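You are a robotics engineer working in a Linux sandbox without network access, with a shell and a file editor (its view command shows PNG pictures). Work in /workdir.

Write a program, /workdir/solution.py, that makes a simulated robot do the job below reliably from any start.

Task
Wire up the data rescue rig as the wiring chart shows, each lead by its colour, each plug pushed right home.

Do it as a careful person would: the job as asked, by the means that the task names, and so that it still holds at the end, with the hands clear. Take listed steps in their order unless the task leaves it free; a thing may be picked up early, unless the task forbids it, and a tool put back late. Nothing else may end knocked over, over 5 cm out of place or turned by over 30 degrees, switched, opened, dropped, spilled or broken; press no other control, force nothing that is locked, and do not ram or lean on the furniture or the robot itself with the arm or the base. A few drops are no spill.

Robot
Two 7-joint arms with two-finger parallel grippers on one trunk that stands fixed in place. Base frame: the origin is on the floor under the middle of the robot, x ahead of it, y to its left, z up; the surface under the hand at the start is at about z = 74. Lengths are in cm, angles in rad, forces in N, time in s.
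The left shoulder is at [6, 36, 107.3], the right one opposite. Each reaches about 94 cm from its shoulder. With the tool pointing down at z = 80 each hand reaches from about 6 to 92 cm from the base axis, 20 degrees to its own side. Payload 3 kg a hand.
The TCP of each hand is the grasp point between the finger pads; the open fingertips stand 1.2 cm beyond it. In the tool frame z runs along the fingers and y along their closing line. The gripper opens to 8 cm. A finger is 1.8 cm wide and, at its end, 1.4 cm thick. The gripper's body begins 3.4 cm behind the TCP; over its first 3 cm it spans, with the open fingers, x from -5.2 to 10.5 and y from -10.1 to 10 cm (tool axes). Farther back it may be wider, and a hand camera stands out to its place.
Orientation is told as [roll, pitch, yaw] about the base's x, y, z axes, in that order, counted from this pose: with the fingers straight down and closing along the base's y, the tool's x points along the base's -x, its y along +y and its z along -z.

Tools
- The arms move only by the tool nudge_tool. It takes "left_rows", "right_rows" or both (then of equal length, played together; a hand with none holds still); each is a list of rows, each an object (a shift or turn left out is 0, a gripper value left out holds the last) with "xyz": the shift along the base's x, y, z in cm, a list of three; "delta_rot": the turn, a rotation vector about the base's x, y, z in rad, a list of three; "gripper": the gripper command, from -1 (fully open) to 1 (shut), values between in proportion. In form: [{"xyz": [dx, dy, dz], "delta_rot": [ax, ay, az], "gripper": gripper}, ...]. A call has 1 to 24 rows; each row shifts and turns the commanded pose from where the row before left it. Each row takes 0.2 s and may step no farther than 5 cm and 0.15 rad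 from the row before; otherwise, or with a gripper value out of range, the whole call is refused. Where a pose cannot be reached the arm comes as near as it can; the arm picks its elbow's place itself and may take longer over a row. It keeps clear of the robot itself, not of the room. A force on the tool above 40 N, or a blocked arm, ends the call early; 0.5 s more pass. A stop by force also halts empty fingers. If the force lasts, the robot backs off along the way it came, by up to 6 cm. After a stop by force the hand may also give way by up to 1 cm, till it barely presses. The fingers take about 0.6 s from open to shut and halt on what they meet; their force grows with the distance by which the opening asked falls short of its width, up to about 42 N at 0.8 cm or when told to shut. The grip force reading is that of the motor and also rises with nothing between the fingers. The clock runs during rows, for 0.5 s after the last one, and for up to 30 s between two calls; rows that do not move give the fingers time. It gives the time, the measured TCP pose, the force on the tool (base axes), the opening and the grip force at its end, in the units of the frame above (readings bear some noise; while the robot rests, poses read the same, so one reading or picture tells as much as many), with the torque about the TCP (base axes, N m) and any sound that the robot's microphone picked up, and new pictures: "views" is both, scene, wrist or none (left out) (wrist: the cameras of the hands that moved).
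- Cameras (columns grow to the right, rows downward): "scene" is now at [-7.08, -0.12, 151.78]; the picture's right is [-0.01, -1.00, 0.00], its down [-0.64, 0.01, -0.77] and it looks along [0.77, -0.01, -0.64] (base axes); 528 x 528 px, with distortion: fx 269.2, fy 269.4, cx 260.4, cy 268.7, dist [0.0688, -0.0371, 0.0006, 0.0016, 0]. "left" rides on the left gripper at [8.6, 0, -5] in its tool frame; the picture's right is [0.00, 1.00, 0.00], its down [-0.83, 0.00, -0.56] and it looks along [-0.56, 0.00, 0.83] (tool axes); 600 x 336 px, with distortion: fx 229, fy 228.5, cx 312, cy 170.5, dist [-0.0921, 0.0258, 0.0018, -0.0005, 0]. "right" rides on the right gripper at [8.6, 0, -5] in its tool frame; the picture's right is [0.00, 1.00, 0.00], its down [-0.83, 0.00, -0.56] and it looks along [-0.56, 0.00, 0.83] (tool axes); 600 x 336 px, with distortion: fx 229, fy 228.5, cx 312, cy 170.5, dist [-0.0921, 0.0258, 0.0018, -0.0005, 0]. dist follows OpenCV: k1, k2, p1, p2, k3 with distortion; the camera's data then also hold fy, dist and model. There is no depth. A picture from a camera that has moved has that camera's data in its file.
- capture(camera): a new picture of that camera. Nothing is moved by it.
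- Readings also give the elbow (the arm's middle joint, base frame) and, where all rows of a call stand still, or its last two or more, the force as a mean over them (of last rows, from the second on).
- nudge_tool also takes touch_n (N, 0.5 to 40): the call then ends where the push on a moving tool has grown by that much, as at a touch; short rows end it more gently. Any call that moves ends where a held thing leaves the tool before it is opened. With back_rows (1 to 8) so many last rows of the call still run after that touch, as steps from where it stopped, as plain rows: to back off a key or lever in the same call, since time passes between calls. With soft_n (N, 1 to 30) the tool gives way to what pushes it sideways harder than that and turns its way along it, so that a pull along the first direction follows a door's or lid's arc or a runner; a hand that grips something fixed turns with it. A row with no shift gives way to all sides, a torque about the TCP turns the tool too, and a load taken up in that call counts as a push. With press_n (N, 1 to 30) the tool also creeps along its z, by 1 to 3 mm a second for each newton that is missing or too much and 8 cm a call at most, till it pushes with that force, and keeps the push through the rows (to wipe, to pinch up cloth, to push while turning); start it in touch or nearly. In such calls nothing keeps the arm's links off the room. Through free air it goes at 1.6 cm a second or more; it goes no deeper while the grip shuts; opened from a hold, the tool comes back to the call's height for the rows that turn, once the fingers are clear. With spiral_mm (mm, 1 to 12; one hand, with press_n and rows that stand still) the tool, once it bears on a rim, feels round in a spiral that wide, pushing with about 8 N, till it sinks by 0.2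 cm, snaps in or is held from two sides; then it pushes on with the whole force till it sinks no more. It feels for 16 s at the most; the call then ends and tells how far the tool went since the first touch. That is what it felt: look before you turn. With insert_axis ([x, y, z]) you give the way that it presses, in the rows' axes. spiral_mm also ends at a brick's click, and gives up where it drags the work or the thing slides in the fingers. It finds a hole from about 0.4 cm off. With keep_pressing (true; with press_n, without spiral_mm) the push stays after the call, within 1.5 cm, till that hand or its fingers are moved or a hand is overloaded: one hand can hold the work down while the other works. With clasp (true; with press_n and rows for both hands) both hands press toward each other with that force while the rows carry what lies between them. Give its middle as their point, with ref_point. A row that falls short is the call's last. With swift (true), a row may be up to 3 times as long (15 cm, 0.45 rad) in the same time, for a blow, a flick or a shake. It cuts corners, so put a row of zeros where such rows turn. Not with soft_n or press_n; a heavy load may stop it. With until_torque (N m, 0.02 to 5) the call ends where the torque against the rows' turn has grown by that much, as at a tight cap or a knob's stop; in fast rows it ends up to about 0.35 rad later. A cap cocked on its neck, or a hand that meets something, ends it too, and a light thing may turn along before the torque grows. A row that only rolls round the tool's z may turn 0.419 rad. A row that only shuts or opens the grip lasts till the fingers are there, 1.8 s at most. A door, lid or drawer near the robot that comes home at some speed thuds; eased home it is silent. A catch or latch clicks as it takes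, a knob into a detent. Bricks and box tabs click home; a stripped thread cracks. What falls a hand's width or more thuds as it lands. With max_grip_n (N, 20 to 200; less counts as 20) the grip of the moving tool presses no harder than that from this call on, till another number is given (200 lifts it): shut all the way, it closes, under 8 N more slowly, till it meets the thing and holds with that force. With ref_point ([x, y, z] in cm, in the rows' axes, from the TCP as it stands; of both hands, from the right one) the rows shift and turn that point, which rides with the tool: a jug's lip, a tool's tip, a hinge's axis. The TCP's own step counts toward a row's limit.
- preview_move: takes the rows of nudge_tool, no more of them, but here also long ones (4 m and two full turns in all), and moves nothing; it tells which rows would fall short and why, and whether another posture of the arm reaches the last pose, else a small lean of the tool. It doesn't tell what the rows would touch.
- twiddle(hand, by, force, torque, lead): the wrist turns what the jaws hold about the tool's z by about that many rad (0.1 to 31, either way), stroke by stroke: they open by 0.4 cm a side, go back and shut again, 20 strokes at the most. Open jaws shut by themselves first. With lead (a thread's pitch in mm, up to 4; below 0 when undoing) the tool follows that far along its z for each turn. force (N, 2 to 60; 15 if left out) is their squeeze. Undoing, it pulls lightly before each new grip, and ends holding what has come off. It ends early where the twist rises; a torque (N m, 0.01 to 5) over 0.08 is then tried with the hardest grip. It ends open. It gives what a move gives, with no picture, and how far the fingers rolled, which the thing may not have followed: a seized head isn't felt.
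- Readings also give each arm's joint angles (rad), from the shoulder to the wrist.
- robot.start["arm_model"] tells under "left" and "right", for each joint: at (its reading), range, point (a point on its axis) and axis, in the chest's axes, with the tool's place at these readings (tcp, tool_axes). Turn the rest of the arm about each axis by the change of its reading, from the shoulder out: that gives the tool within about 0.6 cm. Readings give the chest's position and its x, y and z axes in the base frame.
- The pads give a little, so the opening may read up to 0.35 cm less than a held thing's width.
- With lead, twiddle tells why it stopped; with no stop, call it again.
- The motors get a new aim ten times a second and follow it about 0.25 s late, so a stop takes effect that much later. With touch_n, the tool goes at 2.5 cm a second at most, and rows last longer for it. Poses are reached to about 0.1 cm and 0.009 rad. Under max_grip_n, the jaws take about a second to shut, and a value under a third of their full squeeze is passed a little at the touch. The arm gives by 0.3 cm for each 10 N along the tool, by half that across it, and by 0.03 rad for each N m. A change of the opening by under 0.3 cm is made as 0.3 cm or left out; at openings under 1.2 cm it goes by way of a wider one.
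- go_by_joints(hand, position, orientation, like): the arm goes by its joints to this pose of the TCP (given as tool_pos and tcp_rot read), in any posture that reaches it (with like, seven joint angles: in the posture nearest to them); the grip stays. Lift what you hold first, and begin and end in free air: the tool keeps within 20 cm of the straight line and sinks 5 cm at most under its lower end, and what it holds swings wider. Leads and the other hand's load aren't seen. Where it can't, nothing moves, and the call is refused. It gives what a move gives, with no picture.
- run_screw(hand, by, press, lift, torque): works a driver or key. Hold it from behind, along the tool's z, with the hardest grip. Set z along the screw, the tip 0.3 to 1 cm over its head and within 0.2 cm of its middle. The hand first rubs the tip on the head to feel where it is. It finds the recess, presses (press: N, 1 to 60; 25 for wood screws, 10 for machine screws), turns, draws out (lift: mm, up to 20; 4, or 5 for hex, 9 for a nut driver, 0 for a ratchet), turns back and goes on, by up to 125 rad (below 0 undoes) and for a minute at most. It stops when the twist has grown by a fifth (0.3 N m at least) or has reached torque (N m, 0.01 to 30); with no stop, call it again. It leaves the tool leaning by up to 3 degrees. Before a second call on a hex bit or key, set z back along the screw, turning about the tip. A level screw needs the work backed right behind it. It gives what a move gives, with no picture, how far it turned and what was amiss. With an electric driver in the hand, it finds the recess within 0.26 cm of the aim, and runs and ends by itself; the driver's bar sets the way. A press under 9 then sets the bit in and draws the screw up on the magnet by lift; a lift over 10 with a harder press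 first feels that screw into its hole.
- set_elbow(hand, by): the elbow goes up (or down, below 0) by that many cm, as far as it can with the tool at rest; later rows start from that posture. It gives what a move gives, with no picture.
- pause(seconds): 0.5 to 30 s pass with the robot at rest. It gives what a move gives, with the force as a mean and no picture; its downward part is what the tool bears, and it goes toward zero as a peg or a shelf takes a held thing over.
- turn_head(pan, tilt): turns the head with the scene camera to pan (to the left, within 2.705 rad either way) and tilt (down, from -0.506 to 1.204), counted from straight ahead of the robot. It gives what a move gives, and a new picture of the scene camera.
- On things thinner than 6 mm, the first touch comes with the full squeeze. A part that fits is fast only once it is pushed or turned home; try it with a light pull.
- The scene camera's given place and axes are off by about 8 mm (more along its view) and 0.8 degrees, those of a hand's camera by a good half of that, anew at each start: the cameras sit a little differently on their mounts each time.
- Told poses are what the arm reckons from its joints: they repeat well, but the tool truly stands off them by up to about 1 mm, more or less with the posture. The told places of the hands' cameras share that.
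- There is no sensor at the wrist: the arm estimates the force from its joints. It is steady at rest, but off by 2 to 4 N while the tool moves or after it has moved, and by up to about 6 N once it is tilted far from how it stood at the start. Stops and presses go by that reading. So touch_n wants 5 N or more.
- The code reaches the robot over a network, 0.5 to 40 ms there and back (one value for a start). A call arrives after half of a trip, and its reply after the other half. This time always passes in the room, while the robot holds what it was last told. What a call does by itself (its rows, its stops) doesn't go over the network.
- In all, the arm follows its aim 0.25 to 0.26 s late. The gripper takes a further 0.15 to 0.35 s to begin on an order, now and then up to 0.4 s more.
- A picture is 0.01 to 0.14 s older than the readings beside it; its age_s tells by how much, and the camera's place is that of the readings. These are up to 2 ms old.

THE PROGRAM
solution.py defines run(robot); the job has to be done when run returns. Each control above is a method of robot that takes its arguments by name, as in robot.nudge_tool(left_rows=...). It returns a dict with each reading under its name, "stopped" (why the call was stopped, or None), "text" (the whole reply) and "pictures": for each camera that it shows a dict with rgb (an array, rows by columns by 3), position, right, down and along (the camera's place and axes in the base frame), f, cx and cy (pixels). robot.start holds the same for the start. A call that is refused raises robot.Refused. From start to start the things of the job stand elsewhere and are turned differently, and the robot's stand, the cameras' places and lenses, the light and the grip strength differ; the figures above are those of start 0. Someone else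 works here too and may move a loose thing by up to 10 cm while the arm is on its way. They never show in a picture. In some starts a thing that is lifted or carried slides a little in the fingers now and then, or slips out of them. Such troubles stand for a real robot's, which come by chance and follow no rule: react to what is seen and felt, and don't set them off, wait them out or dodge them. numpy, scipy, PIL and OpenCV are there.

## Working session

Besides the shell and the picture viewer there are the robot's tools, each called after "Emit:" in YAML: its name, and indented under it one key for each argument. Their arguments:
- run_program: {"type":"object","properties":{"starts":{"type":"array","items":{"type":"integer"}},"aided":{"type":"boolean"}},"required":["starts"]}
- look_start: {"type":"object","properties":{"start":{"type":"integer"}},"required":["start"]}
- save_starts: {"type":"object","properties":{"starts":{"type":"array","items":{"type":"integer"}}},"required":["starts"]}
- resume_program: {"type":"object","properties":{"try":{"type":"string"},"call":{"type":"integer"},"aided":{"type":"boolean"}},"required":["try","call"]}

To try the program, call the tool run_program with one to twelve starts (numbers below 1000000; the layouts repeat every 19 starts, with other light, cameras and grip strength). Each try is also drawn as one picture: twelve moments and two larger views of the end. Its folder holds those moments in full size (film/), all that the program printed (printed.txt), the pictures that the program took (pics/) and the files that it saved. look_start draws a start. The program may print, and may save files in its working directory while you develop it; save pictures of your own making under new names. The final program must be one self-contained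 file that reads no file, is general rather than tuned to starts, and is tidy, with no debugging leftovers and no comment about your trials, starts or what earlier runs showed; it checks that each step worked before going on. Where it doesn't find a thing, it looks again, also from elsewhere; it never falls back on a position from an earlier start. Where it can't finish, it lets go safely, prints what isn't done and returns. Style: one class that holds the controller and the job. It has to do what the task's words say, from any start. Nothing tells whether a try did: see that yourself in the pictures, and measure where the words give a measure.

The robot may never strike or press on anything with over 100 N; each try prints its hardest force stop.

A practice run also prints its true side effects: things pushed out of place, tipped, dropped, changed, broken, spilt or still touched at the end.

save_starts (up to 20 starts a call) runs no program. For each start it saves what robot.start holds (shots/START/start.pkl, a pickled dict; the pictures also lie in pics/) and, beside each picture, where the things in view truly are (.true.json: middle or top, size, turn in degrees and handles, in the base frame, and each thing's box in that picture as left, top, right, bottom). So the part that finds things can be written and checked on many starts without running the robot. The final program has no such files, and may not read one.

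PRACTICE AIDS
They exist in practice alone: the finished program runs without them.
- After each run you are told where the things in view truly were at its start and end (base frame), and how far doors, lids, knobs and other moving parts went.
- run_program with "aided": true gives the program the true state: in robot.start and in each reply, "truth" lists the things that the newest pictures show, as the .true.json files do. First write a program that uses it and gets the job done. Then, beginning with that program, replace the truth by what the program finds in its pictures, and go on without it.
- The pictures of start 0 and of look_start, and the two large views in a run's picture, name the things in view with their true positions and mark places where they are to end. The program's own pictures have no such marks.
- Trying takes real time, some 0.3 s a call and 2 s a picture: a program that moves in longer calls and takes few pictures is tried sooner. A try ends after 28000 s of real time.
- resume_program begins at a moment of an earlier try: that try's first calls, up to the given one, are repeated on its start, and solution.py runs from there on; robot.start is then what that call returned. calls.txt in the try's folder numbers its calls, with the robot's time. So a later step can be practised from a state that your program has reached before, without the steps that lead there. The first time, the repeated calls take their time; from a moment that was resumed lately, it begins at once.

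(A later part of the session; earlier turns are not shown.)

Emit:
run_program:
  starts: [1111,1130,1149,1168,1093,1094,1095,1096,1097,1098,1099,1100]

```text
start 1111: the program ran to its end; ended at 704 s after 477 calls; force stops 0; side effects: none; picture: runs/084_start1111/film.png
truly, at the start (base frame, cm): red lead middle [50.9, 6.2, 74.5]; red plug middle [57.8, 27.1, 74.6], turned -15.0 degrees; red plug middle [46.3, -15.1, 74.6], turned 180.0 degrees; yellow lead middle [45.3, -1.9, 74.3]; yellow plug middle [46.5, 23.6, 74.6], turned -3.0 degrees; yellow plug middle [44.1, -27.4, 74.6], turned 177.0 degrees; blue lead middle [47.2, -14.4, 74.3]; blue plug middle [37.6, 2.7, 72.3], turned 66.0 degrees; blue plug middle [47.0, -35.5, 74.5], turned 167.0 degrees; green lead middle [58.8, -16.5, 74.3]; green plug middle [60.6, 5.6, 74.6], turned -5.0 degrees; green plug middle [57.0, -38.6, 74.6], turned 175.0 degrees; cleaning pen middle [59.9, 39.7, 80.3], turned -90.0 degrees; screen cleaner middle [53.3, 39.7, 79.6], turned -90.0 degrees; lithium cell middle [56.5, -64.7, 75.3], turned -90.0 degrees; lithium cell middle [61.7, -64.7, 75.3], turned 90.0 degrees
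truly, at the end (base frame, cm): red lead middle [51.2, 11.0, 75.5]; red plug middle [62.2, 20.3, 77.2], turned -90.0 degrees; red plug middle [62.2, 2.7, 77.2], turned -90.0 degrees; yellow lead middle [50.3, -0.1, 75.5]; yellow plug middle [62.2, 12.7, 77.2], turned -90.0 degrees; yellow plug middle [62.2, -12.8, 77.2], turned -90.0 degrees; blue lead middle [51.3, -12.2, 75.7]; blue plug middle [62.2, -3.7, 77.2], turned -90.0 degrees; blue plug middle [62.2, -17.6, 77.2], turned -90.0 degrees; green lead middle [51.4, -34.1, 75.5]; green plug middle [62.4, -27.2, 77.2], turned -90.0 degrees; green plug middle [62.4, -36.1, 77.2], turned -90.0 degrees; soft brush middle [50.0, 46.3, 79.9], turned -90.0 degrees; swab tube middle [56.6, 46.3, 79.7], turned -90.0 degrees; screen cleaner middle [53.3, 39.7, 79.6], turned -90.0 degrees; lithium cell middle [56.5, -64.7, 75.3], turned -90.0 degrees
All eight plugs are home.
 0:c-b 1:g-y. 2:g-r. 3:g-y. 4:g-b. 5:g-b. 6:c-r 7:g-r. 8:r-g 9:d-gx. 10:c-g 11:g-g. p0.04 p-0.01 p0.02 p0.03 p0.05 p0.09 p-0.01 p-0.02

start 1130: the program ran to its end; ended at 713 s after 477 calls; force stops 0; side effects: none; picture: runs/084_start1130/film.png
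truly, at the start (base frame, cm): red lead middle [50.9, 6.2, 74.5]; red plug middle [57.8, 27.1, 74.6], turned -15.0 degrees; red plug middle [46.3, -15.1, 74.6], turned 180.0 degrees; yellow lead middle [45.3, -1.9, 74.3]; yellow plug middle [46.5, 23.6, 74.6], turned -3.0 degrees; yellow plug middle [44.1, -27.4, 74.6], turned 177.0 degrees; blue lead middle [47.2, -14.4, 74.3]; blue plug middle [37.6, 2.7, 72.3], turned 66.0 degrees; blue plug middle [47.0, -35.5, 74.5], turned 167.0 degrees; green lead middle [58.8, -16.5, 74.3]; green plug middle [60.6, 5.6, 74.6], turned -5.0 degrees; green plug middle [57.0, -38.6, 74.6], turned 175.0 degrees; cleaning pen middle [59.9, 39.7, 80.3], turned -90.0 degrees; screen cleaner middle [53.3, 39.7, 79.6], turned -90.0 degrees; soft brush middle [50.0, 46.3, 79.9], turned -90.0 degrees; swab tube middle [56.6, 46.3, 79.7], turned -90.0 degrees
truly, at the end (base frame, cm): red lead middle [52.3, 13.9, 75.3]; red plug middle [62.2, 20.3, 77.2], turned -90.0 degrees; red plug middle [62.2, 2.7, 77.2], turned -90.0 degrees; yellow lead middle [50.3, 0.0, 75.3]; yellow plug middle [62.2, 12.7, 77.2], turned -90.0 degrees; yellow plug middle [62.2, -12.8, 77.2], turned -90.0 degrees; blue lead middle [54.5, -5.2, 75.9]; blue plug middle [62.2, -3.7, 77.2], turned -90.0 degrees; blue plug middle [62.2, -17.6, 77.2], turned -90.0 degrees; green lead middle [51.7, -34.8, 75.7]; green plug middle [62.4, -27.2, 77.2], turned -90.0 degrees; green plug middle [62.4, -36.1, 77.2], turned -90.0 degrees; soft brush middle [50.0, 46.3, 79.9], turned -90.0 degrees; swab tube middle [56.6, 46.3, 79.7], turned -90.0 degrees; screen cleaner middle [53.3, 39.7, 79.6], turned -90.0 degrees; lithium cell middle [56.5, -64.7, 75.3], turned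 -90.0 degrees
All eight plugs are home.
 0:c-b 1:g-y. 2:g-y. 3:g-b. 4:g-b. 5:r-g 6:d-g. 7:c-g 8:g-g. 9:r-r 10:d-r. 11:c-r 12:g-r. p0.01 p0.06 p-0.01 p0.07 p0.10 p0.08 p-0.03 p-0.02

start 1149: the program ran to its end; ended at 729 s after 478 calls; force stops 0; side effects: none; picture: runs/084_start1149/film.png
truly, at the start (base frame, cm): red lead middle [50.9, 6.2, 74.5]; red plug middle [57.8, 27.1, 74.6], turned -15.0 degrees; red plug middle [46.3, -15.1, 74.6], turned 180.0 degrees; yellow lead middle [45.3, -1.9, 74.3]; yellow plug middle [46.5, 23.6, 74.6], turned -3.0 degrees; yellow plug middle [44.1, -27.4, 74.6], turned 177.0 degrees; blue lead middle [47.2, -14.4, 74.3]; blue plug middle [37.6, 2.7, 72.3], turned 66.0 degrees; blue plug middle [47.0, -35.5, 74.5], turned 167.0 degrees; green lead middle [58.8, -16.5, 74.3]; green plug middle [60.6, 5.7, 74.6], turned -5.0 degrees; green plug middle [57.0, -38.6, 74.6], turned 175.0 degrees; lithium cell middle [56.5, -64.7, 75.3], turned -90.0 degrees; lithium cell middle [61.7, -64.7, 75.3], turned 90.0 degrees
truly, at the end (base frame, cm): red lead middle [57.7, 8.6, 75.3]; red plug middle [62.2, 20.3, 77.2], turned -90.0 degrees; red plug middle [62.2, 2.7, 77.2], turned -90.0 degrees; yellow lead middle [50.3, 0.1, 75.3]; yellow plug middle [62.2, 12.7, 77.2], turned -90.0 degrees; yellow plug middle [62.2, -12.8, 77.2], turned -90.0 degrees; blue lead middle [51.2, -11.8, 75.5]; blue plug middle [62.2, -3.6, 77.2], turned -90.0 degrees; blue plug middle [62.2, -17.6, 77.2], turned -90.0 degrees; green lead middle [51.3, -33.9, 75.5]; green plug middle [62.4, -27.2, 77.2], turned -90.0 degrees; green plug middle [62.4, -36.1, 77.2], turned -90.0 degrees; soft brush middle [50.0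, 46.3, 79.9], turned -90.0 degrees; swab tube middle [56.6, 46.3, 79.7], turned -90.0 degrees; screen cleaner middle [53.3, 39.7, 79.6], turned -90.0 degrees; lithium cell middle [56.5, -64.7, 75.3], turned -90.0 degrees
Setback: the green plug has slipped
All eight plugs are home.
 0:c-b 1:g-r. 2:g-y. 3:g-y. 4:g-b. 5:g-b. 6:r-r 7:g-r. 8:r-g 9:d-g! 10:d-g. 11:c-g 12:g-g. p-0.04 p0.00 p0.02 p0.01 p0.01 p0.02 p0.00 p0.01

start 1168: the program ran to its end; ended at 762 s after 511 calls; force stops 0; side effects: none; picture: runs/084_start1168/film.png
truly, at the start (base frame, cm): red lead middle [50.9, 6.2, 74.5]; red plug middle [57.8, 27.1, 74.6], turned -15.0 degrees; red plug middle [46.3, -15.1, 74.6], turned 180.0 degrees; yellow lead middle [45.3, -1.9, 74.3]; yellow plug middle [46.5, 23.6, 74.6], turned -3.0 degrees; yellow plug middle [44.1, -27.4, 74.6], turned 177.0 degrees; blue lead middle [47.2, -14.4, 74.3]; blue plug middle [37.6, 2.7, 72.3], turned 66.0 degrees; blue plug middle [47.0, -35.5, 74.5], turned 167.0 degrees; green lead middle [58.8, -16.5, 74.3]; green plug middle [60.6, 5.6, 74.6], turned -5.0 degrees; green plug middle [57.0, -38.6, 74.6], turned 175.0 degrees; cleaning pen middle [59.9, 39.7, 80.3], turned -90.0 degrees; screen cleaner middle [53.3, 39.7, 79.6], turned -90.0 degrees; air blower middle [63.2, 46.3, 80.5], turned -90.0 degrees; swab tube middle [56.6, 46.3, 79.7], turned -90.0 degrees
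truly, at the end (base frame, cm): red lead middle [52.4, 14.5, 75.3]; red plug middle [62.2, 20.3, 77.1], turned -90.0 degrees; red plug middle [62.2, 2.7, 77.2], turned -90.0 degrees; yellow lead middle [50.3, 0.3, 75.3]; yellow plug middle [62.2, 12.7, 77.2], turned -90.0 degrees; yellow plug middle [62.2, -12.8, 77.2], turned -90.0 degrees; blue lead middle [52.1, -7.6, 75.4]; blue plug middle [62.2, -3.7, 77.2], turned -90.0 degrees; blue plug middle [62.2, -17.6, 77.2], turned -90.0 degrees; green lead middle [51.6, -34.7, 75.6]; green plug middle [62.4, -27.2, 77.2], turned -90.0 degrees; green plug middle [62.4, -36.1, 77.2], turned -90.0 degrees; soft brush middle [50.0, 46.3, 79.9], turned -90.0 degrees; swab tube middle [56.6, 46.3, 79.7], turned -90.0 degrees; screen cleaner middle [53.3, 39.7, 79.6], turned -90.0 degrees; lithium cell middle [56.5, -64.7, 75.3], turned -90.0 degrees
All eight plugs are home.
 0:c-b 1:g-y. 2:g-y. 3:g-b. 4:g-b. 5:r-g 6:d-g. 7:c-g 8:g-g. 9:r-r A-0.01 10:d-r. 11:c-r 12:c-r 13:g-r. p-0.01 p0.05 p0.00 p-0.01 p0.03 p0.04 p0.06 p0.00

start 1093: the program ran to its end; ended at 725 s after 482 calls; force stops 0; side effects: none; picture: runs/084_start1093/film.png
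truly, at the start (base frame, cm): red lead middle [48.0, 17.3, 74.3]; red plug middle [51.8, 39.0, 74.6], turned -10.0 degrees; red plug middle [44.2, -4.4, 74.6], turned 170.0 degrees; yellow lead middle [52.8, -4.4, 74.3]; yellow plug middle [50.5, 21.0, 74.6], turned 5.0 degrees; yellow plug middle [54.9, -29.9, 74.6], turned -177.0 degrees; blue lead middle [55.5, -1.5, 74.4]; blue plug middle [56.0, 20.3, 74.5], turned 0.0 degrees; blue plug middle [52.6, -23.1, 74.6], turned 172.0 degrees; green lead middle [55.8, -11.9, 74.4]; green plug middle [58.2, 8.7, 74.6], turned 17.0 degrees; green plug middle [47.5, -32.0, 74.6], turned 163.0 degrees; cleaning pen middle [59.9, 49.7, 80.3], turned -90.0 degrees; screen cleaner middle [53.3, 49.7, 79.6], turned -90.0 degrees; lithium cell middle [56.5, -54.7, 75.3], turned -90.0 degrees; lithium cell middle [61.7, -54.7, 75.3], turned 90.0 degrees
truly, at the end (base frame, cm): red lead middle [51.2, 21.7, 75.6]; red plug middle [62.2, 30.3, 77.2], turned -90.0 degrees; red plug middle [62.2, 12.7, 77.2], turned -90.0 degrees; yellow lead middle [50.6, 10.6, 75.3]; yellow plug middle [62.2, 22.7, 77.2], turned -90.0 degrees; yellow plug middle [62.2, -2.8, 77.2], turned -90.0 degrees; blue lead middle [51.4, -2.5, 75.5]; blue plug middle [62.2, 6.3, 77.2], turned -90.0 degrees; blue plug middle [62.2, -7.6, 77.2], turned -90.0 degrees; green lead middle [51.1, -23.6, 75.6]; green plug middle [62.4, -17.2, 77.2], turned -90.0 degrees; green plug middle [62.4, -26.1, 77.2], turned -90.0 degrees; soft brush middle [50.0, 56.3, 79.9], turned -90.0 degrees; screen cleaner middle [53.3, 49.7, 79.6], turned -90.0 degrees; swab tube middle [56.6, 56.3, 79.7], turned -90.0 degrees; cleaning pen middle [59.9, 49.7, 80.3], turned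 -90.0 degrees
All eight plugs are home.
 0:g-r. 1:d-y. 2:c-r 3:g-r. 4:d-g. 5:c-y 6:c-y 7:d-b. 8:g-g. 9:g-y. 10:r-b 11:c-b 12:g-b. p0.03 p0.03 p0.00 p-0.01 p0.00 p0.01 p0.07 p0.03

start 1094: the program ran to its end; ended at 801 s after 535 calls; force stops 0; side effects: none; picture: runs/084_start1094/film.png
truly, at the start (base frame, cm): red lead middle [48.4, -1.6, 74.3]; red plug middle [47.8, 20.4, 74.6], turned 2.0 degrees; red plug middle [48.9, -23.6, 74.6], turned -179.0 degrees; yellow lead middle [52.2, 8.0, 74.3]; yellow plug middle [52.3, 33.5, 74.6], turned 0.0 degrees; yellow plug middle [52.3, -17.5, 74.6], turned -180.0 degrees; blue lead middle [61.1, -3.6, 74.2]; blue plug middle [63.4, 18.3, 74.5], turned -6.0 degrees; blue plug middle [58.9, -25.5, 74.5], turned 174.0 degrees; green lead middle [64.2, -15.3, 74.3]; green plug middle [63.2, 6.9, 74.6], turned 2.0 degrees; green plug middle [65.1, -37.5, 74.6], turned -178.0 degrees; cleaning pen middle [64.9, 49.7, 80.3], turned -90.0 degrees; screen cleaner middle [58.3, 49.7, 79.6], turned -90.0 degrees; wiring chart middle [92.4, 9.0, 87.3], turned -97.0 degrees; swab tube middle [61.6, 56.3, 79.7], turned -90.0 degrees
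truly, at the end (base frame, cm): red lead middle [56.2, 21.4, 75.5]; red plug middle [67.2, 30.3, 77.2], turned -90.0 degrees; red plug middle [67.2, 12.7, 77.2], turned -90.0 degrees; yellow lead middle [55.4, 8.8, 75.5]; yellow plug middle [67.2, 22.7, 77.2], turned -90.0 degrees; yellow plug middle [67.2, -2.8, 77.2], turned -90.0 degrees; blue lead middle [56.2, -2.2, 75.6]; blue plug middle [67.2, 6.3, 77.2], turned -90.0 degrees; blue plug middle [67.2, -7.6, 77.2], turned -90.0 degrees; green lead middle [56.7, -24.7, 75.6]; green plug middle [67.4, -17.2, 77.2], turned -90.0 degrees; green plug middle [67.4, -26.1, 77.2], turned -90.0 degrees; soft brush middle [55.0, 56.3, 79.9], turned -90.0 degrees; screen cleaner middle [58.3, 49.7, 79.6], turned -90.0 degrees; swab tube middle [61.6, 56.3, 79.7], turned -90.0 degrees; cleaning pen middle [64.9, 49.7, 80.3], turned -90.0 degrees
Setback: the right hand did not get down to its place
All eight plugs are home.
 0:g-r. 1:g-r. 2:d-y. 3:r-b 4:d-b. 5:c-b 6:g-b. 7:B-g 8:d-gxx. 9:c-g 10:g-gT1.31. 11:c-y! 12:c-y 13:g-y. p0.03 p0.04 p0.04 p0.04 p-0.05 p0.01 p0.01 p0.04

start 1095: the program ran to its end; ended at 738 s after 495 calls; force stops 0; side effects: none; picture: runs/084_start1095/film.png
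truly, at the start (base frame, cm): red lead middle [53.7, 27.1, 74.4]; red plug middle [56.3, 48.9, 74.6], turned -2.0 degrees; red plug middle [47.2, 6.4, 74.6], turned 156.0 degrees; yellow lead middle [54.4, 19.9, 74.3]; yellow plug middle [48.9, 44.8, 74.6], turned 13.0 degrees; yellow plug middle [59.7, -5.0, 74.6], turned -176.0 degrees; blue lead middle [57.0, 10.4, 74.4]; blue plug middle [56.9, 32.0, 74.5], turned 12.0 degrees; blue plug middle [54.4, -11.3, 74.5], turned 176.0 degrees; green lead middle [55.3, 4.6, 74.4]; green plug middle [59.6, 25.8, 74.6], turned -3.0 degrees; green plug middle [50.4, -16.4, 74.6], turned -177.0 degrees
truly, at the end (base frame, cm): red lead middle [51.8, 31.5, 75.5]; red plug middle [62.2, 40.3, 77.2], turned -90.0 degrees; red plug middle [62.2, 22.7, 77.2], turned -90.0 degrees; yellow lead middle [51.1, 21.0, 75.5]; yellow plug middle [62.2, 32.7, 77.2], turned -90.0 degrees; yellow plug middle [62.2, 7.2, 77.2], turned -90.0 degrees; blue lead middle [51.0, 8.7, 75.6]; blue plug middle [62.2, 16.3, 77.2], turned -90.0 degrees; blue plug middle [62.2, 2.4, 77.2], turned -90.0 degrees; green lead middle [50.8, -11.5, 75.5]; green plug middle [62.4, -7.2, 77.2], turned -90.0 degrees; green plug middle [62.4, -16.1, 77.2], turned -90.0 degrees; soft brush middle [50.0, 66.3, 79.9], turned -90.0 degrees; screen cleaner middle [53.3, 59.7, 79.6], turned -90.0 degrees; swab tube middle [56.6, 66.3, 79.7], turned -90.0 degrees; cleaning pen middle [59.9, 59.7, 80.3], turned -90.0 degrees
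All eight plugs are home.
 0:d-g. 1:r-g 2:g-g. 3:r-y 4:g-y. 5:r-b 6:g-y. 7:g-r. 8:c-r 9:g-r. 10:c-b 11:d-b. 12:c-b 13:g-b. p-0.01 p-0.04 p0.04 p-0.05 p-0.04 p0.04 p-0.06 p-0.05

start 1096: the program ran to its end; ended at 802 s after 530 calls; force stops 0; side effects: none; picture: runs/084_start1096/film.png
truly, at the start (base frame, cm): red lead middle [56.2, -1.8, 74.3]; red plug middle [61.2, 19.6, 74.6], turned -12.0 degrees; red plug middle [51.8, -23.4, 74.6], turned 168.0 degrees; yellow lead middle [65.3, 2.9, 74.3]; yellow plug middle [66.3, 28.4, 74.6], turned -2.0 degrees; yellow plug middle [64.5, -22.6, 74.6], turned 178.0 degrees; blue lead middle [55.8, -24.3, 74.2]; blue plug middle [57.5, -2.3, 74.5], turned -6.0 degrees; blue plug middle [54.6, -46.2, 74.5], turned 177.0 degrees; green lead middle [61.6, -13.3, 74.3]; green plug middle [61.0, 8.9, 74.6], turned 2.0 degrees; green plug middle [62.2, -35.5, 74.6], turned -178.0 degrees; screen cleaner middle [58.3, 39.7, 79.6], turned -90.0 degrees; cleaning pen middle [64.9, 39.7, 80.3], turned -90.0 degrees; soft brush middle [55.0, 46.3, 79.9], turned -90.0 degrees; swab tube middle [61.6, 46.3, 79.7], turned -90.0 degrees
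truly, at the end (base frame, cm): red lead middle [56.2, 11.8, 75.5]; red plug middle [67.2, 20.3, 77.2], turned -90.0 degrees; red plug middle [67.2, 2.7, 77.2], turned -90.0 degrees; yellow lead middle [58.0, -4.6, 75.4]; yellow plug middle [67.2, 12.7, 77.2], turned -90.0 degrees; yellow plug middle [67.2, -12.8, 77.2], turned -90.0 degrees; blue lead middle [59.6, -16.4, 75.9]; blue plug middle [67.2, -3.7, 77.2], turned -90.0 degrees; blue plug middle [67.2, -17.6, 77.2], turned -90.0 degrees; green lead middle [58.7, -26.3, 75.7]; green plug middle [67.4, -27.2, 77.2], turned -90.0 degrees; green plug middle [67.4, -36.1, 77.2], turned -90.0 degrees; soft brush middle [55.0, 46.3, 79.9], turned -90.0 degrees; swab tube middle [61.6, 46.3, 79.7], turned -90.0 degrees; screen cleaner middle [58.3, 39.7, 79.6], turned -90.0 degrees; lithium cell middle [61.5, -64.7, 75.3], turned -90.0 degrees
Setback: the right hand did not get down to its place
Setback: the right hand did not get down to its place
Setback: the right hand did not get down to its place
Setback: the right hand did not get down to its place
All eight plugs are home.
 0:r-g 1:g-g. 2:r-r 3:g-r. 4:r-g 5:c-g! 6:c-g! 7:g-r. 8:c-g! 9:r-y 10:d-y. 11:d-b. 12:g-b! 13:r-y 14:g-y. 15:g-b. 16:g-g. p0.04 p-0.00 p0.03 p0.02 p0.04 p0.06 p-0.05 p-0.05

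start 1097: the program ran to its end; ended at 748 s after 494 calls; force stops 0; side effects: none; picture: runs/084_start1097/film.png
truly, at the start (base frame, cm): red lead middle [48.2, 15.4, 74.3]; red plug middle [46.1, 37.4, 74.6], turned 6.0 degrees; red plug middle [50.5, -6.5, 74.6], turned -171.0 degrees; yellow lead middle [51.0, -4.2, 74.3]; yellow plug middle [50.6, 21.3, 74.6], turned 0.0 degrees; yellow plug middle [51.0, -29.7, 74.6], turned -179.0 degrees; blue lead middle [55.4, -2.3, 74.2]; blue plug middle [56.6, 19.7, 74.5], turned -3.0 degrees; blue plug middle [54.3, -24.3, 74.5], turned 177.0 degrees; green lead middle [59.5, -14.0, 74.3]; green plug middle [58.3, 8.2, 74.6], turned 3.0 degrees; green plug middle [60.8, -36.2, 74.6], turned -177.0 degrees; wiring chart middle [87.9, 6.7, 87.3], turned -84.0 degrees; cleaning pen middle [59.9, 49.7, 80.3], turned -90.0 degrees; screen cleaner middle [53.3, 49.7, 79.6], turned -90.0 degrees; air blower middle [63.2, 56.3, 80.5], turned -90.0 degrees
truly, at the end (base frame, cm): red lead middle [51.2, 21.6, 75.6]; red plug middle [62.2, 30.3, 77.2], turned -90.0 degrees; red plug middle [62.2, 12.7, 77.2], turned -90.0 degrees; yellow lead middle [50.9, 8.0, 75.5]; yellow plug middle [62.2, 22.7, 77.2], turned -85.0 degrees; yellow plug middle [62.2, -2.8, 77.2], turned -90.0 degrees; blue lead middle [51.2, -2.1, 75.5]; blue plug middle [62.2, 6.3, 77.2], turned -90.0 degrees; blue plug middle [62.2, -7.6, 77.2], turned -90.0 degrees; green lead middle [51.8, -24.9, 75.8]; green plug middle [62.4, -17.2, 77.2], turned -90.0 degrees; green plug middle [62.4, -26.1, 77.2], turned -90.0 degrees; soft brush middle [50.0, 56.3, 79.9], turned -90.0 degrees; screen cleaner middle [53.3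, 49.7, 79.6], turned -90.0 degrees; swab tube middle [56.6, 56.3, 79.7], turned -90.0 degrees; cleaning pen middle [59.9, 49.7, 80.3], turned -90.0 degrees
Setback: the left hand fell short
All eight plugs are home.
 0:g-r. 1:g-y. 2:g-y. 3:c-r 4:g-r. 5:r-b 6:d-b. 7:c-b 8:g-b. 9:r-g 10:c-g 11:d-g. 12:g-gT1.31.! p0.07 p0.08 p-0.01 p-0.05 p0.03 p0.03 p0.01 p-0.02

start 1098: the program ran to its end; ended at 767 s after 508 calls; force stops 0; side effects: none; picture: runs/084_start1098/film.png
truly, at the start (base frame, cm): red lead middle [45.2, 12.2, 74.3]; red plug middle [44.8, 34.2, 74.6], turned 1.0 degrees; red plug middle [45.6, -9.8, 74.6], turned -179.0 degrees; yellow lead middle [55.5, -7.1, 74.5]; yellow plug middle [49.4, 16.6, 74.6], turned -3.0 degrees; yellow plug middle [59.0, -31.1, 74.6], turned 168.0 degrees; blue lead middle [55.4, 0.5, 74.2]; blue plug middle [56.6, 22.5, 74.5], turned -3.0 degrees; blue plug middle [54.6, -21.4, 74.5], turned -179.0 degrees; green lead middle [61.0, -21.2, 74.3]; green plug middle [57.4, 0.7, 74.6], turned 6.0 degrees; green plug middle [65.6, -42.9, 74.6], turned -167.0 degrees; cleaning pen middle [59.9, 49.7, 80.3], turned -90.0 degrees; screen cleaner middle [53.3, 49.7, 79.6], turned -90.0 degrees; soft brush middle [50.0, 56.3, 79.9], turned -90.0 degrees; swab tube middle [56.6, 56.3, 79.7], turned -90.0 degrees
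truly, at the end (base frame, cm): red lead middle [51.2, 21.6, 75.6]; red plug middle [62.2, 30.3, 77.2], turned -90.0 degrees; red plug middle [62.2, 12.7, 77.2], turned -90.0 degrees; yellow lead middle [50.3, 9.7, 75.3]; yellow plug middle [62.2, 22.7, 77.2], turned -90.0 degrees; yellow plug middle [62.2, -2.8, 77.2], turned -90.0 degrees; blue lead middle [51.1, -1.8, 75.5]; blue plug middle [62.2, 6.3, 77.2], turned -90.0 degrees; blue plug middle [62.2, -7.6, 77.2], turned -90.0 degrees; green lead middle [51.8, -25.0, 75.7]; green plug middle [62.4, -17.2, 77.2], turned -90.0 degrees; green plug middle [62.4, -26.1, 77.2], turned -90.0 degrees; soft brush middle [50.0, 56.3, 79.9], turned -90.0 degrees; screen cleaner middle [53.3, 49.7, 79.6], turned -90.0 degrees; swab tube middle [56.6, 56.3, 79.7], turned -90.0 degrees; cleaning pen middle [59.9, 49.7, 80.3], turned -90.0 degrees
All eight plugs are home.
 0:g-r. 1:g-r. 2:g-y. 3:r-y 4:c-y 5:r-y 6:g-y. 7:d-b. 8:c-b 9:g-b. 10:r-g 11:c-g 12:d-g. 13:g-gT1.32. p0.05 p0.01 p0.03 p0.10 p-0.00 p0.01 p-0.03 p0.01

start 1099: the program ran to its end; ended at 834 s after 569 calls; force stops 1, the hardest at 40 N; side effects: none; picture: runs/084_start1099/film.png
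truly, at the start (base frame, cm): red lead middle [48.3, 25.8, 74.3]; red plug middle [45.8, 47.7, 74.6], turned 7.0 degrees; red plug middle [50.8, 3.9, 74.6], turned -172.0 degrees; yellow lead middle [51.9, 17.0, 74.3]; yellow plug middle [56.2, 42.1, 74.6], turned -10.0 degrees; yellow plug middle [47.6, -8.2, 74.6], turned 170.0 degrees; blue lead middle [60.0, 9.5, 74.2]; blue plug middle [60.1, 31.5, 74.5], turned 0.0 degrees; blue plug middle [60.0, -12.5, 74.5], turned 180.0 degrees; green lead middle [56.7, 0.5, 74.3]; green plug middle [62.2, 22.0, 74.7], turned -15.0 degrees; green plug middle [52.5, -21.3, 74.6], turned 170.0 degrees; wiring chart middle [88.8, 4.2, 87.3], turned -94.0 degrees; cleaning pen middle [59.9, 59.7, 80.3], turned -90.0 degrees; screen cleaner middle [53.3, 59.7, 79.6], turned -90.0 degrees; lithium cell middle [66.9, -44.7, 75.3], turned -90.0 degrees
truly, at the end (base frame, cm): red lead middle [51.4, 33.3, 75.9]; red plug middle [62.2, 40.3, 77.2], turned -90.0 degrees; red plug middle [62.2, 22.7, 77.2], turned 32.0 degrees; yellow lead middle [50.9, 18.9, 75.4]; yellow plug middle [62.2, 32.7, 77.2], turned -128.0 degrees; yellow plug middle [62.2, 7.2, 77.2], turned -90.0 degrees; blue lead middle [53.4, 4.6, 75.6]; blue plug middle [62.2, 16.3, 77.2], turned -90.0 degrees; blue plug middle [62.2, 2.4, 77.2], turned -90.0 degrees; green lead middle [50.9, -12.9, 75.5]; green plug middle [62.4, -7.2, 77.2], turned -90.0 degrees; green plug middle [62.4, -16.1, 77.2], turned -90.0 degrees; soft brush middle [50.0, 66.3, 79.9], turned -90.0 degrees; screen cleaner middle [53.3, 59.7, 79.6], turned -90.0 degrees; swab tube middle [56.6, 66.3, 79.7], turned -90.0 degrees; cleaning pen middle [59.9, 59.7, 80.3], turned -90.0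 degrees
Setback: the green plug has turned in the fingers
All eight plugs are home.
 0:g-y. 1:r-y 2:g-y. 3:d-r. 4:g-r. 5:r-b 6:d-b. 7:d-gxx! L1.00 8:r-b 9:g-b. 10:d-g. 11:c-g A0.12 A0.15 12:g-g. p0.08 p0.01 p0.05 p-0.02 p-0.02 p0.02 p-0.00 p-0.01

start 1100: the program ran to its end; ended at 673 s after 458 calls; force stops 0; side effects: none; picture: runs/084_start1100/film.png
truly, at the start (base frame, cm): red lead middle [46.0, 13.0, 74.3]; red plug middle [46.4, 35.0, 74.6], turned -1.0 degrees; red plug middle [45.6, -9.0, 74.6], turned 179.0 degrees; yellow lead middle [55.7, 15.3, 74.3]; yellow plug middle [61.2, 40.2, 74.6], turned -12.0 degrees; yellow plug middle [50.3, -9.7, 74.6], turned 168.0 degrees; blue lead middle [49.9, -2.0, 74.2]; blue plug middle [54.3, 19.6, 74.5], turned -11.0 degrees; blue plug middle [45.6, -23.5, 74.5], turned 169.0 degrees; green lead middle [60.8, -5.6, 74.3]; green plug middle [61.1, 16.6, 74.6], turned -1.0 degrees; green plug middle [60.4, -27.8, 74.6], turned 179.0 degrees; cleaning pen middle [59.9, 49.7, 80.3], turned -90.0 degrees; screen cleaner middle [53.3, 49.7, 79.6], turned -90.0 degrees; lithium cell middle [56.5, -54.7, 75.3], turned -90.0 degrees; lithium cell middle [61.7, -54.7, 75.3], turned 90.0 degrees
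truly, at the end (base frame, cm): red lead middle [51.2, 22.1, 75.5]; red plug middle [62.2, 30.3, 77.2], turned -90.0 degrees; red plug middle [62.2, 12.7, 77.2], turned -90.0 degrees; yellow lead middle [54.4, 13.9, 75.6]; yellow plug middle [62.2, 22.7, 77.2], turned -90.0 degrees; yellow plug middle [62.2, -2.8, 77.3], turned 155.0 degrees; blue lead middle [51.0, -1.6, 75.5]; blue plug middle [62.2, 6.3, 77.2], turned -90.0 degrees; blue plug middle [62.2, -7.6, 77.2], turned -90.0 degrees; green lead middle [51.3, -24.0, 75.5]; green plug middle [62.4, -17.2, 77.2], turned -90.0 degrees; green plug middle [62.4, -26.1, 77.2], turned -90.0 degrees; soft brush middle [50.0, 56.3, 79.9], turned -90.0 degrees; screen cleaner middle [53.3, 49.7, 79.6], turned -90.0 degrees; swab tube middle [56.6, 56.3, 79.7], turned -90.0 degrees; cleaning pen middle [59.9, 49.7, 80.3], turned -90.0 degrees
All eight plugs are home.
 0:g-y. 1:g-r. 2:g-r. 3:g-y. 4:d-b. 5:c-b 6:g-b. 7:r-g 8:d-gx. 9:c-g 10:g-g. p0.03 p0.06 p-0.01 p-0.04 p0.02 p0.03 p-0.03 p-0.03
```

```bash
cd /workdir; grep -h draped runs/084_*/log.txt | awk '{print $3,$4,$5}' | sort | uniq -c | sort -rn | head; grep -n -i "force\|TROUBLE" runs/084_start1099/log.txt | cut -c1-250; n=$(grep -n "^CYCLE 7 " runs/084_start1099/log.txt | cut -d: -f1); sed -n "$n,+62p" runs/084_start1099/log.txt | cut -c1-220
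```

```text
     48 [0. 0.] 7.99
     41 [0. 0.] 8.0
     18 [0. 0.] 8.01
     16 [0. 0.] 7.96
     14 [0. 0.] 7.97
     12 [0. 0.] 7.98
      7 [0. 0.] 7.95
      4 [0. 0.] 7.94
      1 [0. 0.01] 7.99
234:     397.7 right [ -1.17 -26.16   3.81  -0.4   -6.7    0.09] lag [0. 0. 0.] F [-2. -2.  1.] 1.42 [ 0.5  0.6 -0.1  2.1  0.1  0.3  0.3]  stopped in row 2 (right hand): the force on the tool passed its limit at 40 N (the readings are from after the 
265:  TROUBLE the green plug has turned in the fingers
CYCLE 7 t 343.2 pic 60 cpu 0.7 seats y-0.12 y0.01 r0.01 r-0.10 b-0.17
  plugs [('b', -5.8, 10.3, 73.3, 90.0, 0.14), ('g', -11.9, -30.5, -72.6, 0.0, 0.1), ('g', -2.2, 10.3, 58.3, 0.0, 0.11)]
  PLAN grasp green [-11.88 -30.54   0.65   0.     0.   -72.58] cost 0.5 {'socket': 'store LAN', 'hand': 'right', 'gap': 0.15, 'draw': array([-16.  , -43.  ,  18.92,   0.  ,  -6.  , -90.  ]), 'covered': np.False_}
     347.2 left [-26.11  46.74  30.06   0.11  -0.29  -0.03] lag [-0.31  0.24 -0.06] F [-2.  0.  0.] 8.0 [-0.1 -0.6 -0.5  2.6 -0.3  1.  -0.3]  
     350.5 right [-10.37 -33.89   8.93   0.11   9.57 -72.56] lag [-0.47  0.01  0.07] F [ 1. -1. -1.] 2.52 [ 0.7  0.3 -0.4  2.4  0.6  0.5  1. ]  
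   fit pic 64 green guess [-11.88 -30.54   0.65   0.     0.   -72.58] -> [-11.82 -30.75   0.65   0.     0.   -72.99] 0.08
     352.3 right [-11.42 -30.37   8.98   0.11  -6.19 -72.91] lag [-0.51 -0.04  0.02] F [ 0. -3. -1.] 2.52 [ 1.   0.4 -0.6  2.4  0.2  0.4  1.5]  
     353.4 right [-11.47 -30.35   4.02   0.11  -6.19 -72.91] lag [-0.46 -0.06  0.02] F [ 0. -1. -2.] 2.52 [ 0.9  0.5 -0.5  2.4  0.3  0.3  1.4]  
     356.2 right [-11.95 -30.44   1.49   0.11  -6.19 -72.91] lag [-0.43 -0.03 -0.03] F [ 3. -1.  1.] 2.52 [ 0.9  0.5 -0.4  2.4  0.4  0.3  1.4]  
     grip right 1.42 27.1  
   fit pic 65 green guess [-11.82 -30.74   0.65   0.     0.   -72.99] -> [-11.72 -30.79   0.65   0.     0.   -72.99] 0.08
     369.7 right [-15.55 -42.97  18.88   0.23  -6.13 -90.15] lag [-0.45 -0.03  0.04] F [ 0. -3. -1.] 1.42 [ 1.  -0.2 -0.9  2.6 -0.4  0.7  2. ]  
     376.1 right [ -6.53 -25.97   8.49   0.    -6.02  -0.14] lag [-0.47 -0.08  0.01] F [-0. -1. -1.] 1.42 [ 0.6  0.4 -0.2  2.3  0.1  0.4  0.3]  
     379.2 right [ -6.5  -26.01   4.     0.11  -6.47  -0.14] lag [-0.53 -0.04  0.03] F [ 2. -1. -1.] 1.42 [ 0.5  0.5 -0.1  2.3  0.1  0.2  0.3]  
   fit pic 66 green guess [ -6.17 -26.01   3.17   0.    -0.29  -0.14] -> [ -6.17 -25.89   3.17   0.    -0.29  -0.14] 0.07
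   fit pic 66 green guess [ -6.17 -26.01   3.17   0.    -0.29  -0.14] -> [ -6.17 -25.88   3.04   0.    -8.22  -0.14] 0.07
     380.5 right [ -4.09 -26.09   3.99   0.11  -6.47  -0.14] lag [-0.44 -0.08  0.04] F [ 2. -1. -3.] 1.42 [ 0.5  0.6 -0.1  2.2  0.1  0.3  0.3]  
     381.5 right [ -3.89 -26.17   4.08   0.11  -6.47  -0.14] lag [-0.47 -0.09 -0.01] F [ 1. -1. -3.] 1.42 [ 0.5  0.6 -0.1  2.2  0.1  0.3  0.3]  
   start push [ -3.03 -26.17   4.03   0.11  -6.19   0.  ]
     382.4 right [ -3.7  -26.13   4.09   0.11  -6.47  -0.14] lag [-0.41 -0.13 -0.05] F [ 1. -1. -2.] 1.42 [ 0.5  0.6 -0.1  2.2  0.1  0.3  0.3]  
     383.3 right [ -3.38 -26.2    4.04   0.11  -6.47  -0.25] lag [-0.48 -0.06  0.  ] F [ 0. -2. -1.] 1.42 [ 0.5  0.6 -0.1  2.2  0.1  0.3  0.3]  
     384.2 right [ -3.14 -26.14   4.04   0.11  -6.47  -0.14] lag [-0.47 -0.12  0.  ] F [-1. -2. -1.] 1.42 [ 0.5  0.6 -0.1  2.2  0.1  0.3  0.3]  
     385.2 right [ -2.91 -26.18   4.03   0.11  -6.47  -0.14] lag [-0.45 -0.08  0.01] F [ 0. -2. -0.] 1.42 [ 0.5  0.6 -0.1  2.2  0.1  0.3  0.3]  
     386.1 right [ -2.86 -26.12   3.98   0.11  -6.42  -0.14] lag [-0.25 -0.14  0.06] F [-4. -3. -1.] 1.42 [ 0.5  0.6 -0.1  2.1  0.1  0.3  0.3]  
     387.0 right [ -2.63 -26.15   3.79   0.    -6.02  -0.03] lag [-0.23 -0.11  0.25] F [-5. -3. -3.] 1.42 [ 0.5  0.6 -0.1  2.1  0.1  0.3  0.3]  
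     387.9 right [ -2.53 -26.18   3.72  -0.11  -5.79   0.09] lag [-0.08 -0.08  0.32] F [-8. -2. -2.] 1.42 [ 0.5  0.6 -0.1  2.1  0.1  0.3  0.3]  
     388.9 right [ -2.5  -26.18   3.74  -0.11  -5.73   0.09] lag [ 0.14 -0.08  0.3 ] F [-13.  -3.  -0.] 1.42 [ 0.5  0.6 -0.1  2.1  0.1  0.3  0.3]  
     389.8 right [ -2.45 -26.18   3.75  -0.11  -5.5    0.09] lag [ 0.34 -0.08  0.29] F [-18.  -2.   1.] 1.42 [ 0.5  0.6 -0.1  2.1  0.1  0.3  0.3]  
     390.7 right [ -2.28 -26.16   3.79  -0.11  -5.39   0.09] lag [ 0.42 -0.1   0.25] F [-22.  -3.   3.] 1.42 [ 0.5  0.6 -0.1  2.1  0.1  0.4  0.3]  
     391.7 right [ -2.11 -26.15   3.78  -0.11  -5.21   0.09] lag [ 0.5  -0.11  0.26] F [-26.  -4.   4.] 1.45 [ 0.5  0.6 -0.1  2.1  0.1  0.4  0.3]  
     392.6 right [ -1.81 -26.15   3.8   -0.23  -5.33   0.09] lag [ 0.42 -0.11  0.24] F [-24.  -3.   2.] 1.45 [ 0.5  0.6 -0.1  2.1  0.1  0.4  0.3]  
     393.5 right [ -1.77 -26.15   3.8   -0.23  -5.21   0.09] lag [ 0.63 -0.11  0.24] F [-29.  -4.   4.] 1.42 [ 0.5  0.6 -0.1  2.1  0.1  0.4  0.3]  
     394.5 right [ -1.62 -26.14   3.78  -0.17  -5.1    0.09] lag [ 0.62 -0.12  0.26] F [-29.  -4.   3.] 1.42 [ 0.5  0.6 -0.1  2.1  0.1  0.4  0.3]  
     395.4 right [ -1.48 -26.14   3.78  -0.23  -5.21   0.09] lag [ 0.59 -0.12  0.26] F [-29.  -3.   2.] 1.42 [ 0.5  0.6 -0.1  2.1  0.1  0.4  0.3]  
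     396.3 right [ -1.29 -26.14   3.8   -0.23  -5.21   0.09] lag [ 0.52 -0.12  0.24] F [-29.  -3.   4.] 1.42 [ 0.5  0.6 -0.1  2.1  0.1  0.4  0.3]  
     397.7 right [ -1.17 -26.16   3.81  -0.4   -6.7    0.09] lag [0. 0. 0.] F [-2. -2.  1.] 1.42 [ 0.5  0.6 -0.1  2.1  0.1  0.3  0.3]  stopped in row 2 (right hand): the force on the tool passed its limit at 40 N (the re
   push (False, np.float64(1.8569973406972038))
     399.6 right [ -5.52 -26.16   3.95  -0.11  -6.07  -0.03] lag [-0.01 -0.01  0.08] F [ 1. -2. -2.] 1.42 [ 0.5  0.5 -0.1  2.2  0.1  0.3  0.3]  
   fit pic 67 green guess [ -5.19 -26.04   3.12  -0.23  -4.89  -0.03] -> [ -5.19 -26.02   3.12  -0.23  -4.89  -0.03] 0.24
   fit pic 67 green guess [ -5.19 -26.04   3.12  -0.23  -4.89  -0.03] -> [ -5.19 -26.02   2.71  -0.23  -0.52  -0.03] 0.14
     401.6 right [ -4.45 -26.16   4.31   0.29  -5.5   -0.03] lag [-0.06 -0.04  0.14] F [-0. -3. -1.] 1.42 [ 0.5  0.5 -0.1  2.2  0.1  0.3  0.3]  
     402.7 right [ -3.95 -26.15   4.48   0.29  -5.5   -0.03] lag [-0.03 -0.09  0.1 ] F [ 0. -2. -1.] 1.42 [ 0.5  0.5 -0.1  2.2  0.1  0.3  0.3]  
   start push [ -3.02 -26.2    4.45   0.12  -5.56  -0.02]
     403.6 right [ -3.7  -26.13   4.46   0.29  -5.5   -0.03] lag [-0.03 -0.13  0.1 ] F [-0. -3. -2.] 1.42 [ 0.5  0.6 -0.1  2.2  0.1  0.3  0.3]  
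     404.6 right [ -3.52 -26.16   4.46   0.29  -5.5   -0.03] lag [ 0.04 -0.1   0.1 ] F [ 0. -3. -2.] 1.42 [ 0.5  0.6 -0.1  2.2  0.1  0.3  0.3]  
     405.5 right [ -3.23 -26.15   4.42   0.29  -5.5   -0.03] lag [ 0.   -0.11  0.14] F [-1. -2. -2.] 1.42 [ 0.5  0.6 -0.1  2.2  0.1  0.3  0.3]  
     406.4 right [ -2.95 -26.16   4.46   0.29  -5.5   -0.03] lag [-0.03 -0.1   0.1 ] F [-0. -2. -3.] 1.42 [ 0.5  0.6 -0.1  2.1  0.1  0.3  0.3]  
     407.3 right [ -2.75 -26.13   4.44   0.29  -5.5   -0.03] lag [ 0.02 -0.13  0.12] F [-1. -1. -3.] 1.42 [ 0.5  0.6 -0.1  2.1  0.1  0.3  0.3]  
     408.3 right [ -2.49 -26.18   4.45   0.29  -5.5   -0.03] lag [ 0.01 -0.08  0.11] F [-1. -2. -3.] 1.42 [ 0.5  0.6 -0.1  2.1  0.1  0.4  0.3]  
     409.2 right [ -2.21 -26.12   4.45   0.29  -5.5   -0.03] lag [-0.02 -0.14  0.11] F [-1. -2. -2.] 1.42 [ 0.5  0.6 -0.1  2.1  0.1  0.4  0.3]  
     410.1 right [ -1.95 -26.15   4.45   0.29  -5.5   -0.03] lag [-0.03 -0.11  0.11] F [-1. -2. -2.] 1.42 [ 0.5  0.6 -0.1  2.1  0.1  0.4  0.3]  
     411.1 right [ -1.91 -26.12   4.41   0.29  -5.33  -0.03] lag [ 0.18 -0.14  0.15] F [-6. -4. -1.] 1.42 [ 0.5  0.6 -0.1  2.1  0.1  0.4  0.3]  
     412.0 right [ -1.9  -26.12   4.4    0.23  -5.21  -0.03] lag [ 0.42 -0.14  0.16] F [-12.  -4.   1.] 1.42 [ 0.5  0.6 -0.1  2.1  0.1  0.4  0.3]  
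     412.9 right [ -1.88 -26.13   4.41   0.11  -4.87  -0.03] lag [ 0.65 -0.13  0.15] F [-20.  -5.   2.] 1.42 [ 0.5  0.6 -0.1  2.1  0.1  0.4  0.3]  
     413.9 right [ -1.87 -26.13   4.39   0.11  -4.7    0.09] lag [ 0.89 -0.13  0.17] F [-25.  -4.   4.] 1.42 [ 0.5  0.6 -0.1  2.1  0.1  0.4  0.3]  
     414.8 right [ -1.65 -26.13   4.1    0.11  -4.58   0.2 ] lag [ 0.92 -0.13  0.46] F [-25.  -6.   1.] 1.42 [ 0.5  0.6 -0.1  2.1  0.1  0.4  0.3]  
     415.7 right [ -1.58 -26.1    4.04   0.    -4.35   0.2 ] lag [ 1.1  -0.16  0.52] F [-29.  -3.  -1.] 1.42 [ 0.5  0.6 -0.1  2.1  0.1  0.4  0.3]  
     416.6 right [ -1.44 -26.12   4.01   0.11  -4.35   0.2 ] lag [ 1.12 -0.14  0.55] F [-29.  -6.   0.] 1.45 [ 0.5  0.6 -0.1  2.1  0.1  0.4  0.3]  
     417.7 right [ -1.31 -26.12   3.99  -0.29  -4.58  -0.03] lag [ 1.14 -0.14  0.57] F [-32. -10.   0.] 1.45 [ 0.5  0.6 -0.1  2.1  0.1  0.4  0.3]  
     418.6 right [ -1.26 -26.12   4.02  -0.29  -5.1    0.09] lag [ 1.15 -0.14  0.54] F [-31.  -3.  -2.] 1.42 [ 0.5  0.6 -0.1  2.1  0.1  0.4  0.3]  
     419.5 right [ -1.23 -26.12   4.01  -0.29  -5.21   0.09] lag [ 1.22 -0.14  0.55] F [-33.  -4.  -3.] 1.42 [ 0.5  0.6 -0.1  2.1  0.1  0.4  0.3]  
     420.5 right [ -1.23 -26.11   4.02  -0.23  -5.21  -0.03] lag [ 0.43 -0.15  0.54] F [-14.  -2.  -6.] 1.42 [ 0.5  0.6 -0.1  2.1  0.1  0.4  0.3]  
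   push (False, np.float64(1.784192393388312))
```

```bash
cd /workdir && n=$(grep -n "TROUBLE" runs/084_start1097/log.txt | cut -d: -f1); sed -n "$((n-32)),$((n+8))p" runs/084_start1097/log.txt | cut -c1-220
```

```text
     grip right 3.22 0.0  
     574.2 left [-12.9  -14.87  13.13  63.31  16.79 149.86] lag [ 0.73 -0.05 -0.33] F [ 2. -3. -0.] 1.21 [0.6 0.7 0.  1.8 1.5 1.1 2. ]  
     574.2 right [-14.01 -17.19  12.81 -19.82 -30.83  69.99] lag [-0.04 -0.05 -0.23] F [-1.  1.  0.] 3.22 [-0.6  0.4  1.   2.8  0.3 -0.5 -1.1]  
     grip right 1.4 39.6  
     grip left 3.22 0.2  
     582.3 left [-27.23  57.11  30.34  -0.29  -0.11  -0.31] lag [ 0.83 -0.09 -0.34] F [ 1.  0. -1.] 3.22 [ 0.3 -0.8 -0.8  2.6 -0.6  1.2 -0.1]  
     583.8 right [-13.98 -17.2   12.7    0.11  -5.79  69.99] lag [-0.02 -0.   -0.2 ] F [-2.  0. -1.] 1.4 [ 0.   0.2  0.4  2.5  0.1  0.4 -0.9]  
     590.8 right [ -7.56 -17.12   4.2   -0.11  -5.5   -0.14] lag [-0.03 -0.08 -0.23] F [-2.  1. -1.] 1.4 [ 0.4  0.5 -0.1  2.3 -0.   0.3  0.4]  
   fit pic 96 green guess [ -6.67 -17.12   3.43   0.11   0.17  -0.13] -> [ -6.67 -17.14   3.43   0.11   0.17  -0.13] 0.12
   fit pic 96 green guess [ -6.67 -17.12   3.43   0.11   0.17  -0.13] -> [ -6.67 -17.14   3.26   0.11   1.64  -0.13] 0.06
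     592.2 right [ -5.06 -17.09   4.33   0.    -6.82  -0.2 ] lag [-0.06 -0.09 -0.21] F [-1.  2. -3.] 1.4 [ 0.4  0.5 -0.1  2.2 -0.   0.3  0.4]  
     593.3 right [ -4.54 -17.22   4.07   0.    -6.82  -0.2 ] lag [-0.04 -0.05 -0.16] F [-1.  1. -0.] 1.4 [ 0.4  0.5 -0.1  2.2 -0.   0.3  0.4]  
   start push [ -3.61 -17.18   4.12  -0.23  -7.15   0.  ]
     594.3 right [ -4.3  -17.23   4.1    0.    -6.82  -0.2 ] lag [-0.03 -0.03 -0.17] F [-2.  1. -0.] 1.4 [ 0.4  0.5 -0.1  2.2 -0.   0.3  0.4]  
     595.2 right [ -4.02 -17.18   4.15   0.    -6.93  -0.2 ] lag [-0.06 -0.08 -0.22] F [-2.  2.  0.] 1.4 [ 0.4  0.5 -0.1  2.2 -0.   0.3  0.4]  
     596.1 right [ -3.81 -17.18   4.12   0.    -6.82  -0.25] lag [-0.02 -0.08 -0.19] F [-2.  1.  1.] 1.4 [ 0.4  0.5 -0.1  2.2 -0.   0.3  0.4]  
     597.1 right [ -3.55 -17.15   4.12   0.    -6.82  -0.25] lag [-0.03 -0.11 -0.19] F [-1.  1. -0.] 1.4 [ 0.4  0.6 -0.1  2.2 -0.   0.3  0.4]  
     598.0 right [ -3.31 -17.24   4.13   0.    -6.82  -0.14] lag [-0.02 -0.02 -0.2 ] F [-1.  2.  1.] 1.4 [ 0.4  0.6 -0.1  2.2 -0.   0.3  0.4]  
     599.0 right [ -3.12 -17.18   4.05  -0.11  -6.59  -0.14] lag [ 0.04 -0.08 -0.12] F [-5.  3.  1.] 1.4 [ 0.4  0.6 -0.1  2.2 -0.   0.3  0.4]  
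     599.9 right [ -2.97 -17.18   4.06  -0.11  -6.82  -0.14] lag [ 0.14 -0.08 -0.13] F [-8.  2.  0.] 1.4 [ 0.4  0.6 -0.1  2.2 -0.   0.3  0.4]  
     600.9 right [ -2.73 -17.15   4.06  -0.11  -6.82  -0.14] lag [ 0.15 -0.11 -0.13] F [-6.  1. -0.] 1.4 [ 0.4  0.6 -0.1  2.2 -0.   0.3  0.4]  
     601.8 right [ -2.64 -17.16   4.05  -0.11  -6.7   -0.02] lag [ 0.31 -0.1  -0.12] F [-11.   2.   0.] 1.4 [ 0.4  0.6 -0.1  2.2 -0.   0.3  0.4]  
     602.8 right [ -2.5  -17.16   4.05  -0.11  -6.59  -0.02] lag [ 0.42 -0.1  -0.12] F [-16.   2.   2.] 1.4 [ 0.4  0.6 -0.1  2.2 -0.   0.3  0.4]  
     603.7 right [ -2.1  -17.15   4.07  -0.11  -6.7   -0.14] lag [ 0.27 -0.11 -0.14] F [-9.  0. -1.] 1.4 [ 0.4  0.6 -0.1  2.1 -0.   0.3  0.4] snap 
     604.6 right [ -2.08 -17.15   4.08  -0.17  -6.36  -0.14] lag [ 0.5  -0.11 -0.15] F [-17.   0.   2.] 1.4 [ 0.4  0.6 -0.1  2.1 -0.   0.3  0.4]  
     605.6 right [ -2.07 -17.14   4.09  -0.23  -6.3   -0.14] lag [ 0.74 -0.12 -0.16] F [-23.  -1.   3.] 1.4 [ 0.4  0.6 -0.1  2.1 -0.   0.3  0.4]  
     606.5 right [ -2.08 -17.15   4.08  -0.11  -6.47  -0.14] lag [ 0.32 -0.11 -0.15] F [-12.   1.  -1.] 1.4 [ 0.4  0.6 -0.1  2.1 -0.   0.3  0.4]  
   push (True, np.float64(1.548742641425743))
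     grip right 2.51 0.1  
     609.8 right [ -1.76 -17.16  16.25  -0.11  -6.93  -0.14] lag [ 0.   -0.09 -0.25] F [-2.  2. -0.] 2.51 [ 0.4  0.3 -0.1  2.2 -0.   0.6  0.4]  
     612.0 right [ -1.76 -17.15  16.25  -0.11  -6.93  -0.14] lag [ 0.   -0.1  -0.25] F [-2.  2. -0.] 8.0 [ 0.4  0.3 -0.1  2.2 -0.   0.6  0.4]  
   draped 97 [0. 0.] 8.0
  TROUBLE the left hand fell short
   again store LAN 0.007497849048552219 False
     622.0 left [-26.45  57.02  30.03   0.23  -0.11  -0.14] lag [ 0.05 -0.   -0.03] F [ 2. -0. -1.] 8.0 [ 0.4 -0.8 -0.9  2.6 -0.6  1.2 -0.1]  
     623.9 right [ -1.76 -26.09  10.07  -0.11  -6.02   0.15] lag [ 0.    0.04 -0.07] F [-2.  1.  1.] 2.54 [ 0.3  0.4 -0.1  2.2  0.   0.4  0.2]  
     625.1 right [ -1.74 -26.07   6.52  -0.11  -5.9    0.15] lag [-0.02  0.02  0.02] F [-1.  1. -1.] 2.54 [ 0.3  0.5 -0.1  2.2  0.   0.3  0.2]  
     627.6 right [ -1.71 -26.03   3.94  -0.11  -5.9    0.15] lag [-0.07  0.01  0.02] F [-3.  1. -0.] 2.54 [ 0.3  0.5 -0.1  2.2  0.   0.3  0.2]  
     grip right 1.4 40.1  
   start push [ -3.05 -26.05   3.94   0.    -6.     0.  ]
     629.7 right [ -1.71 -26.03   3.95  -0.06  -5.79   0.21] lag [0.18 0.01 0.01] F [-9.  0.  2.] 1.4 [ 0.3  0.6 -0.1  2.2  0.   0.3  0.2]  
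```

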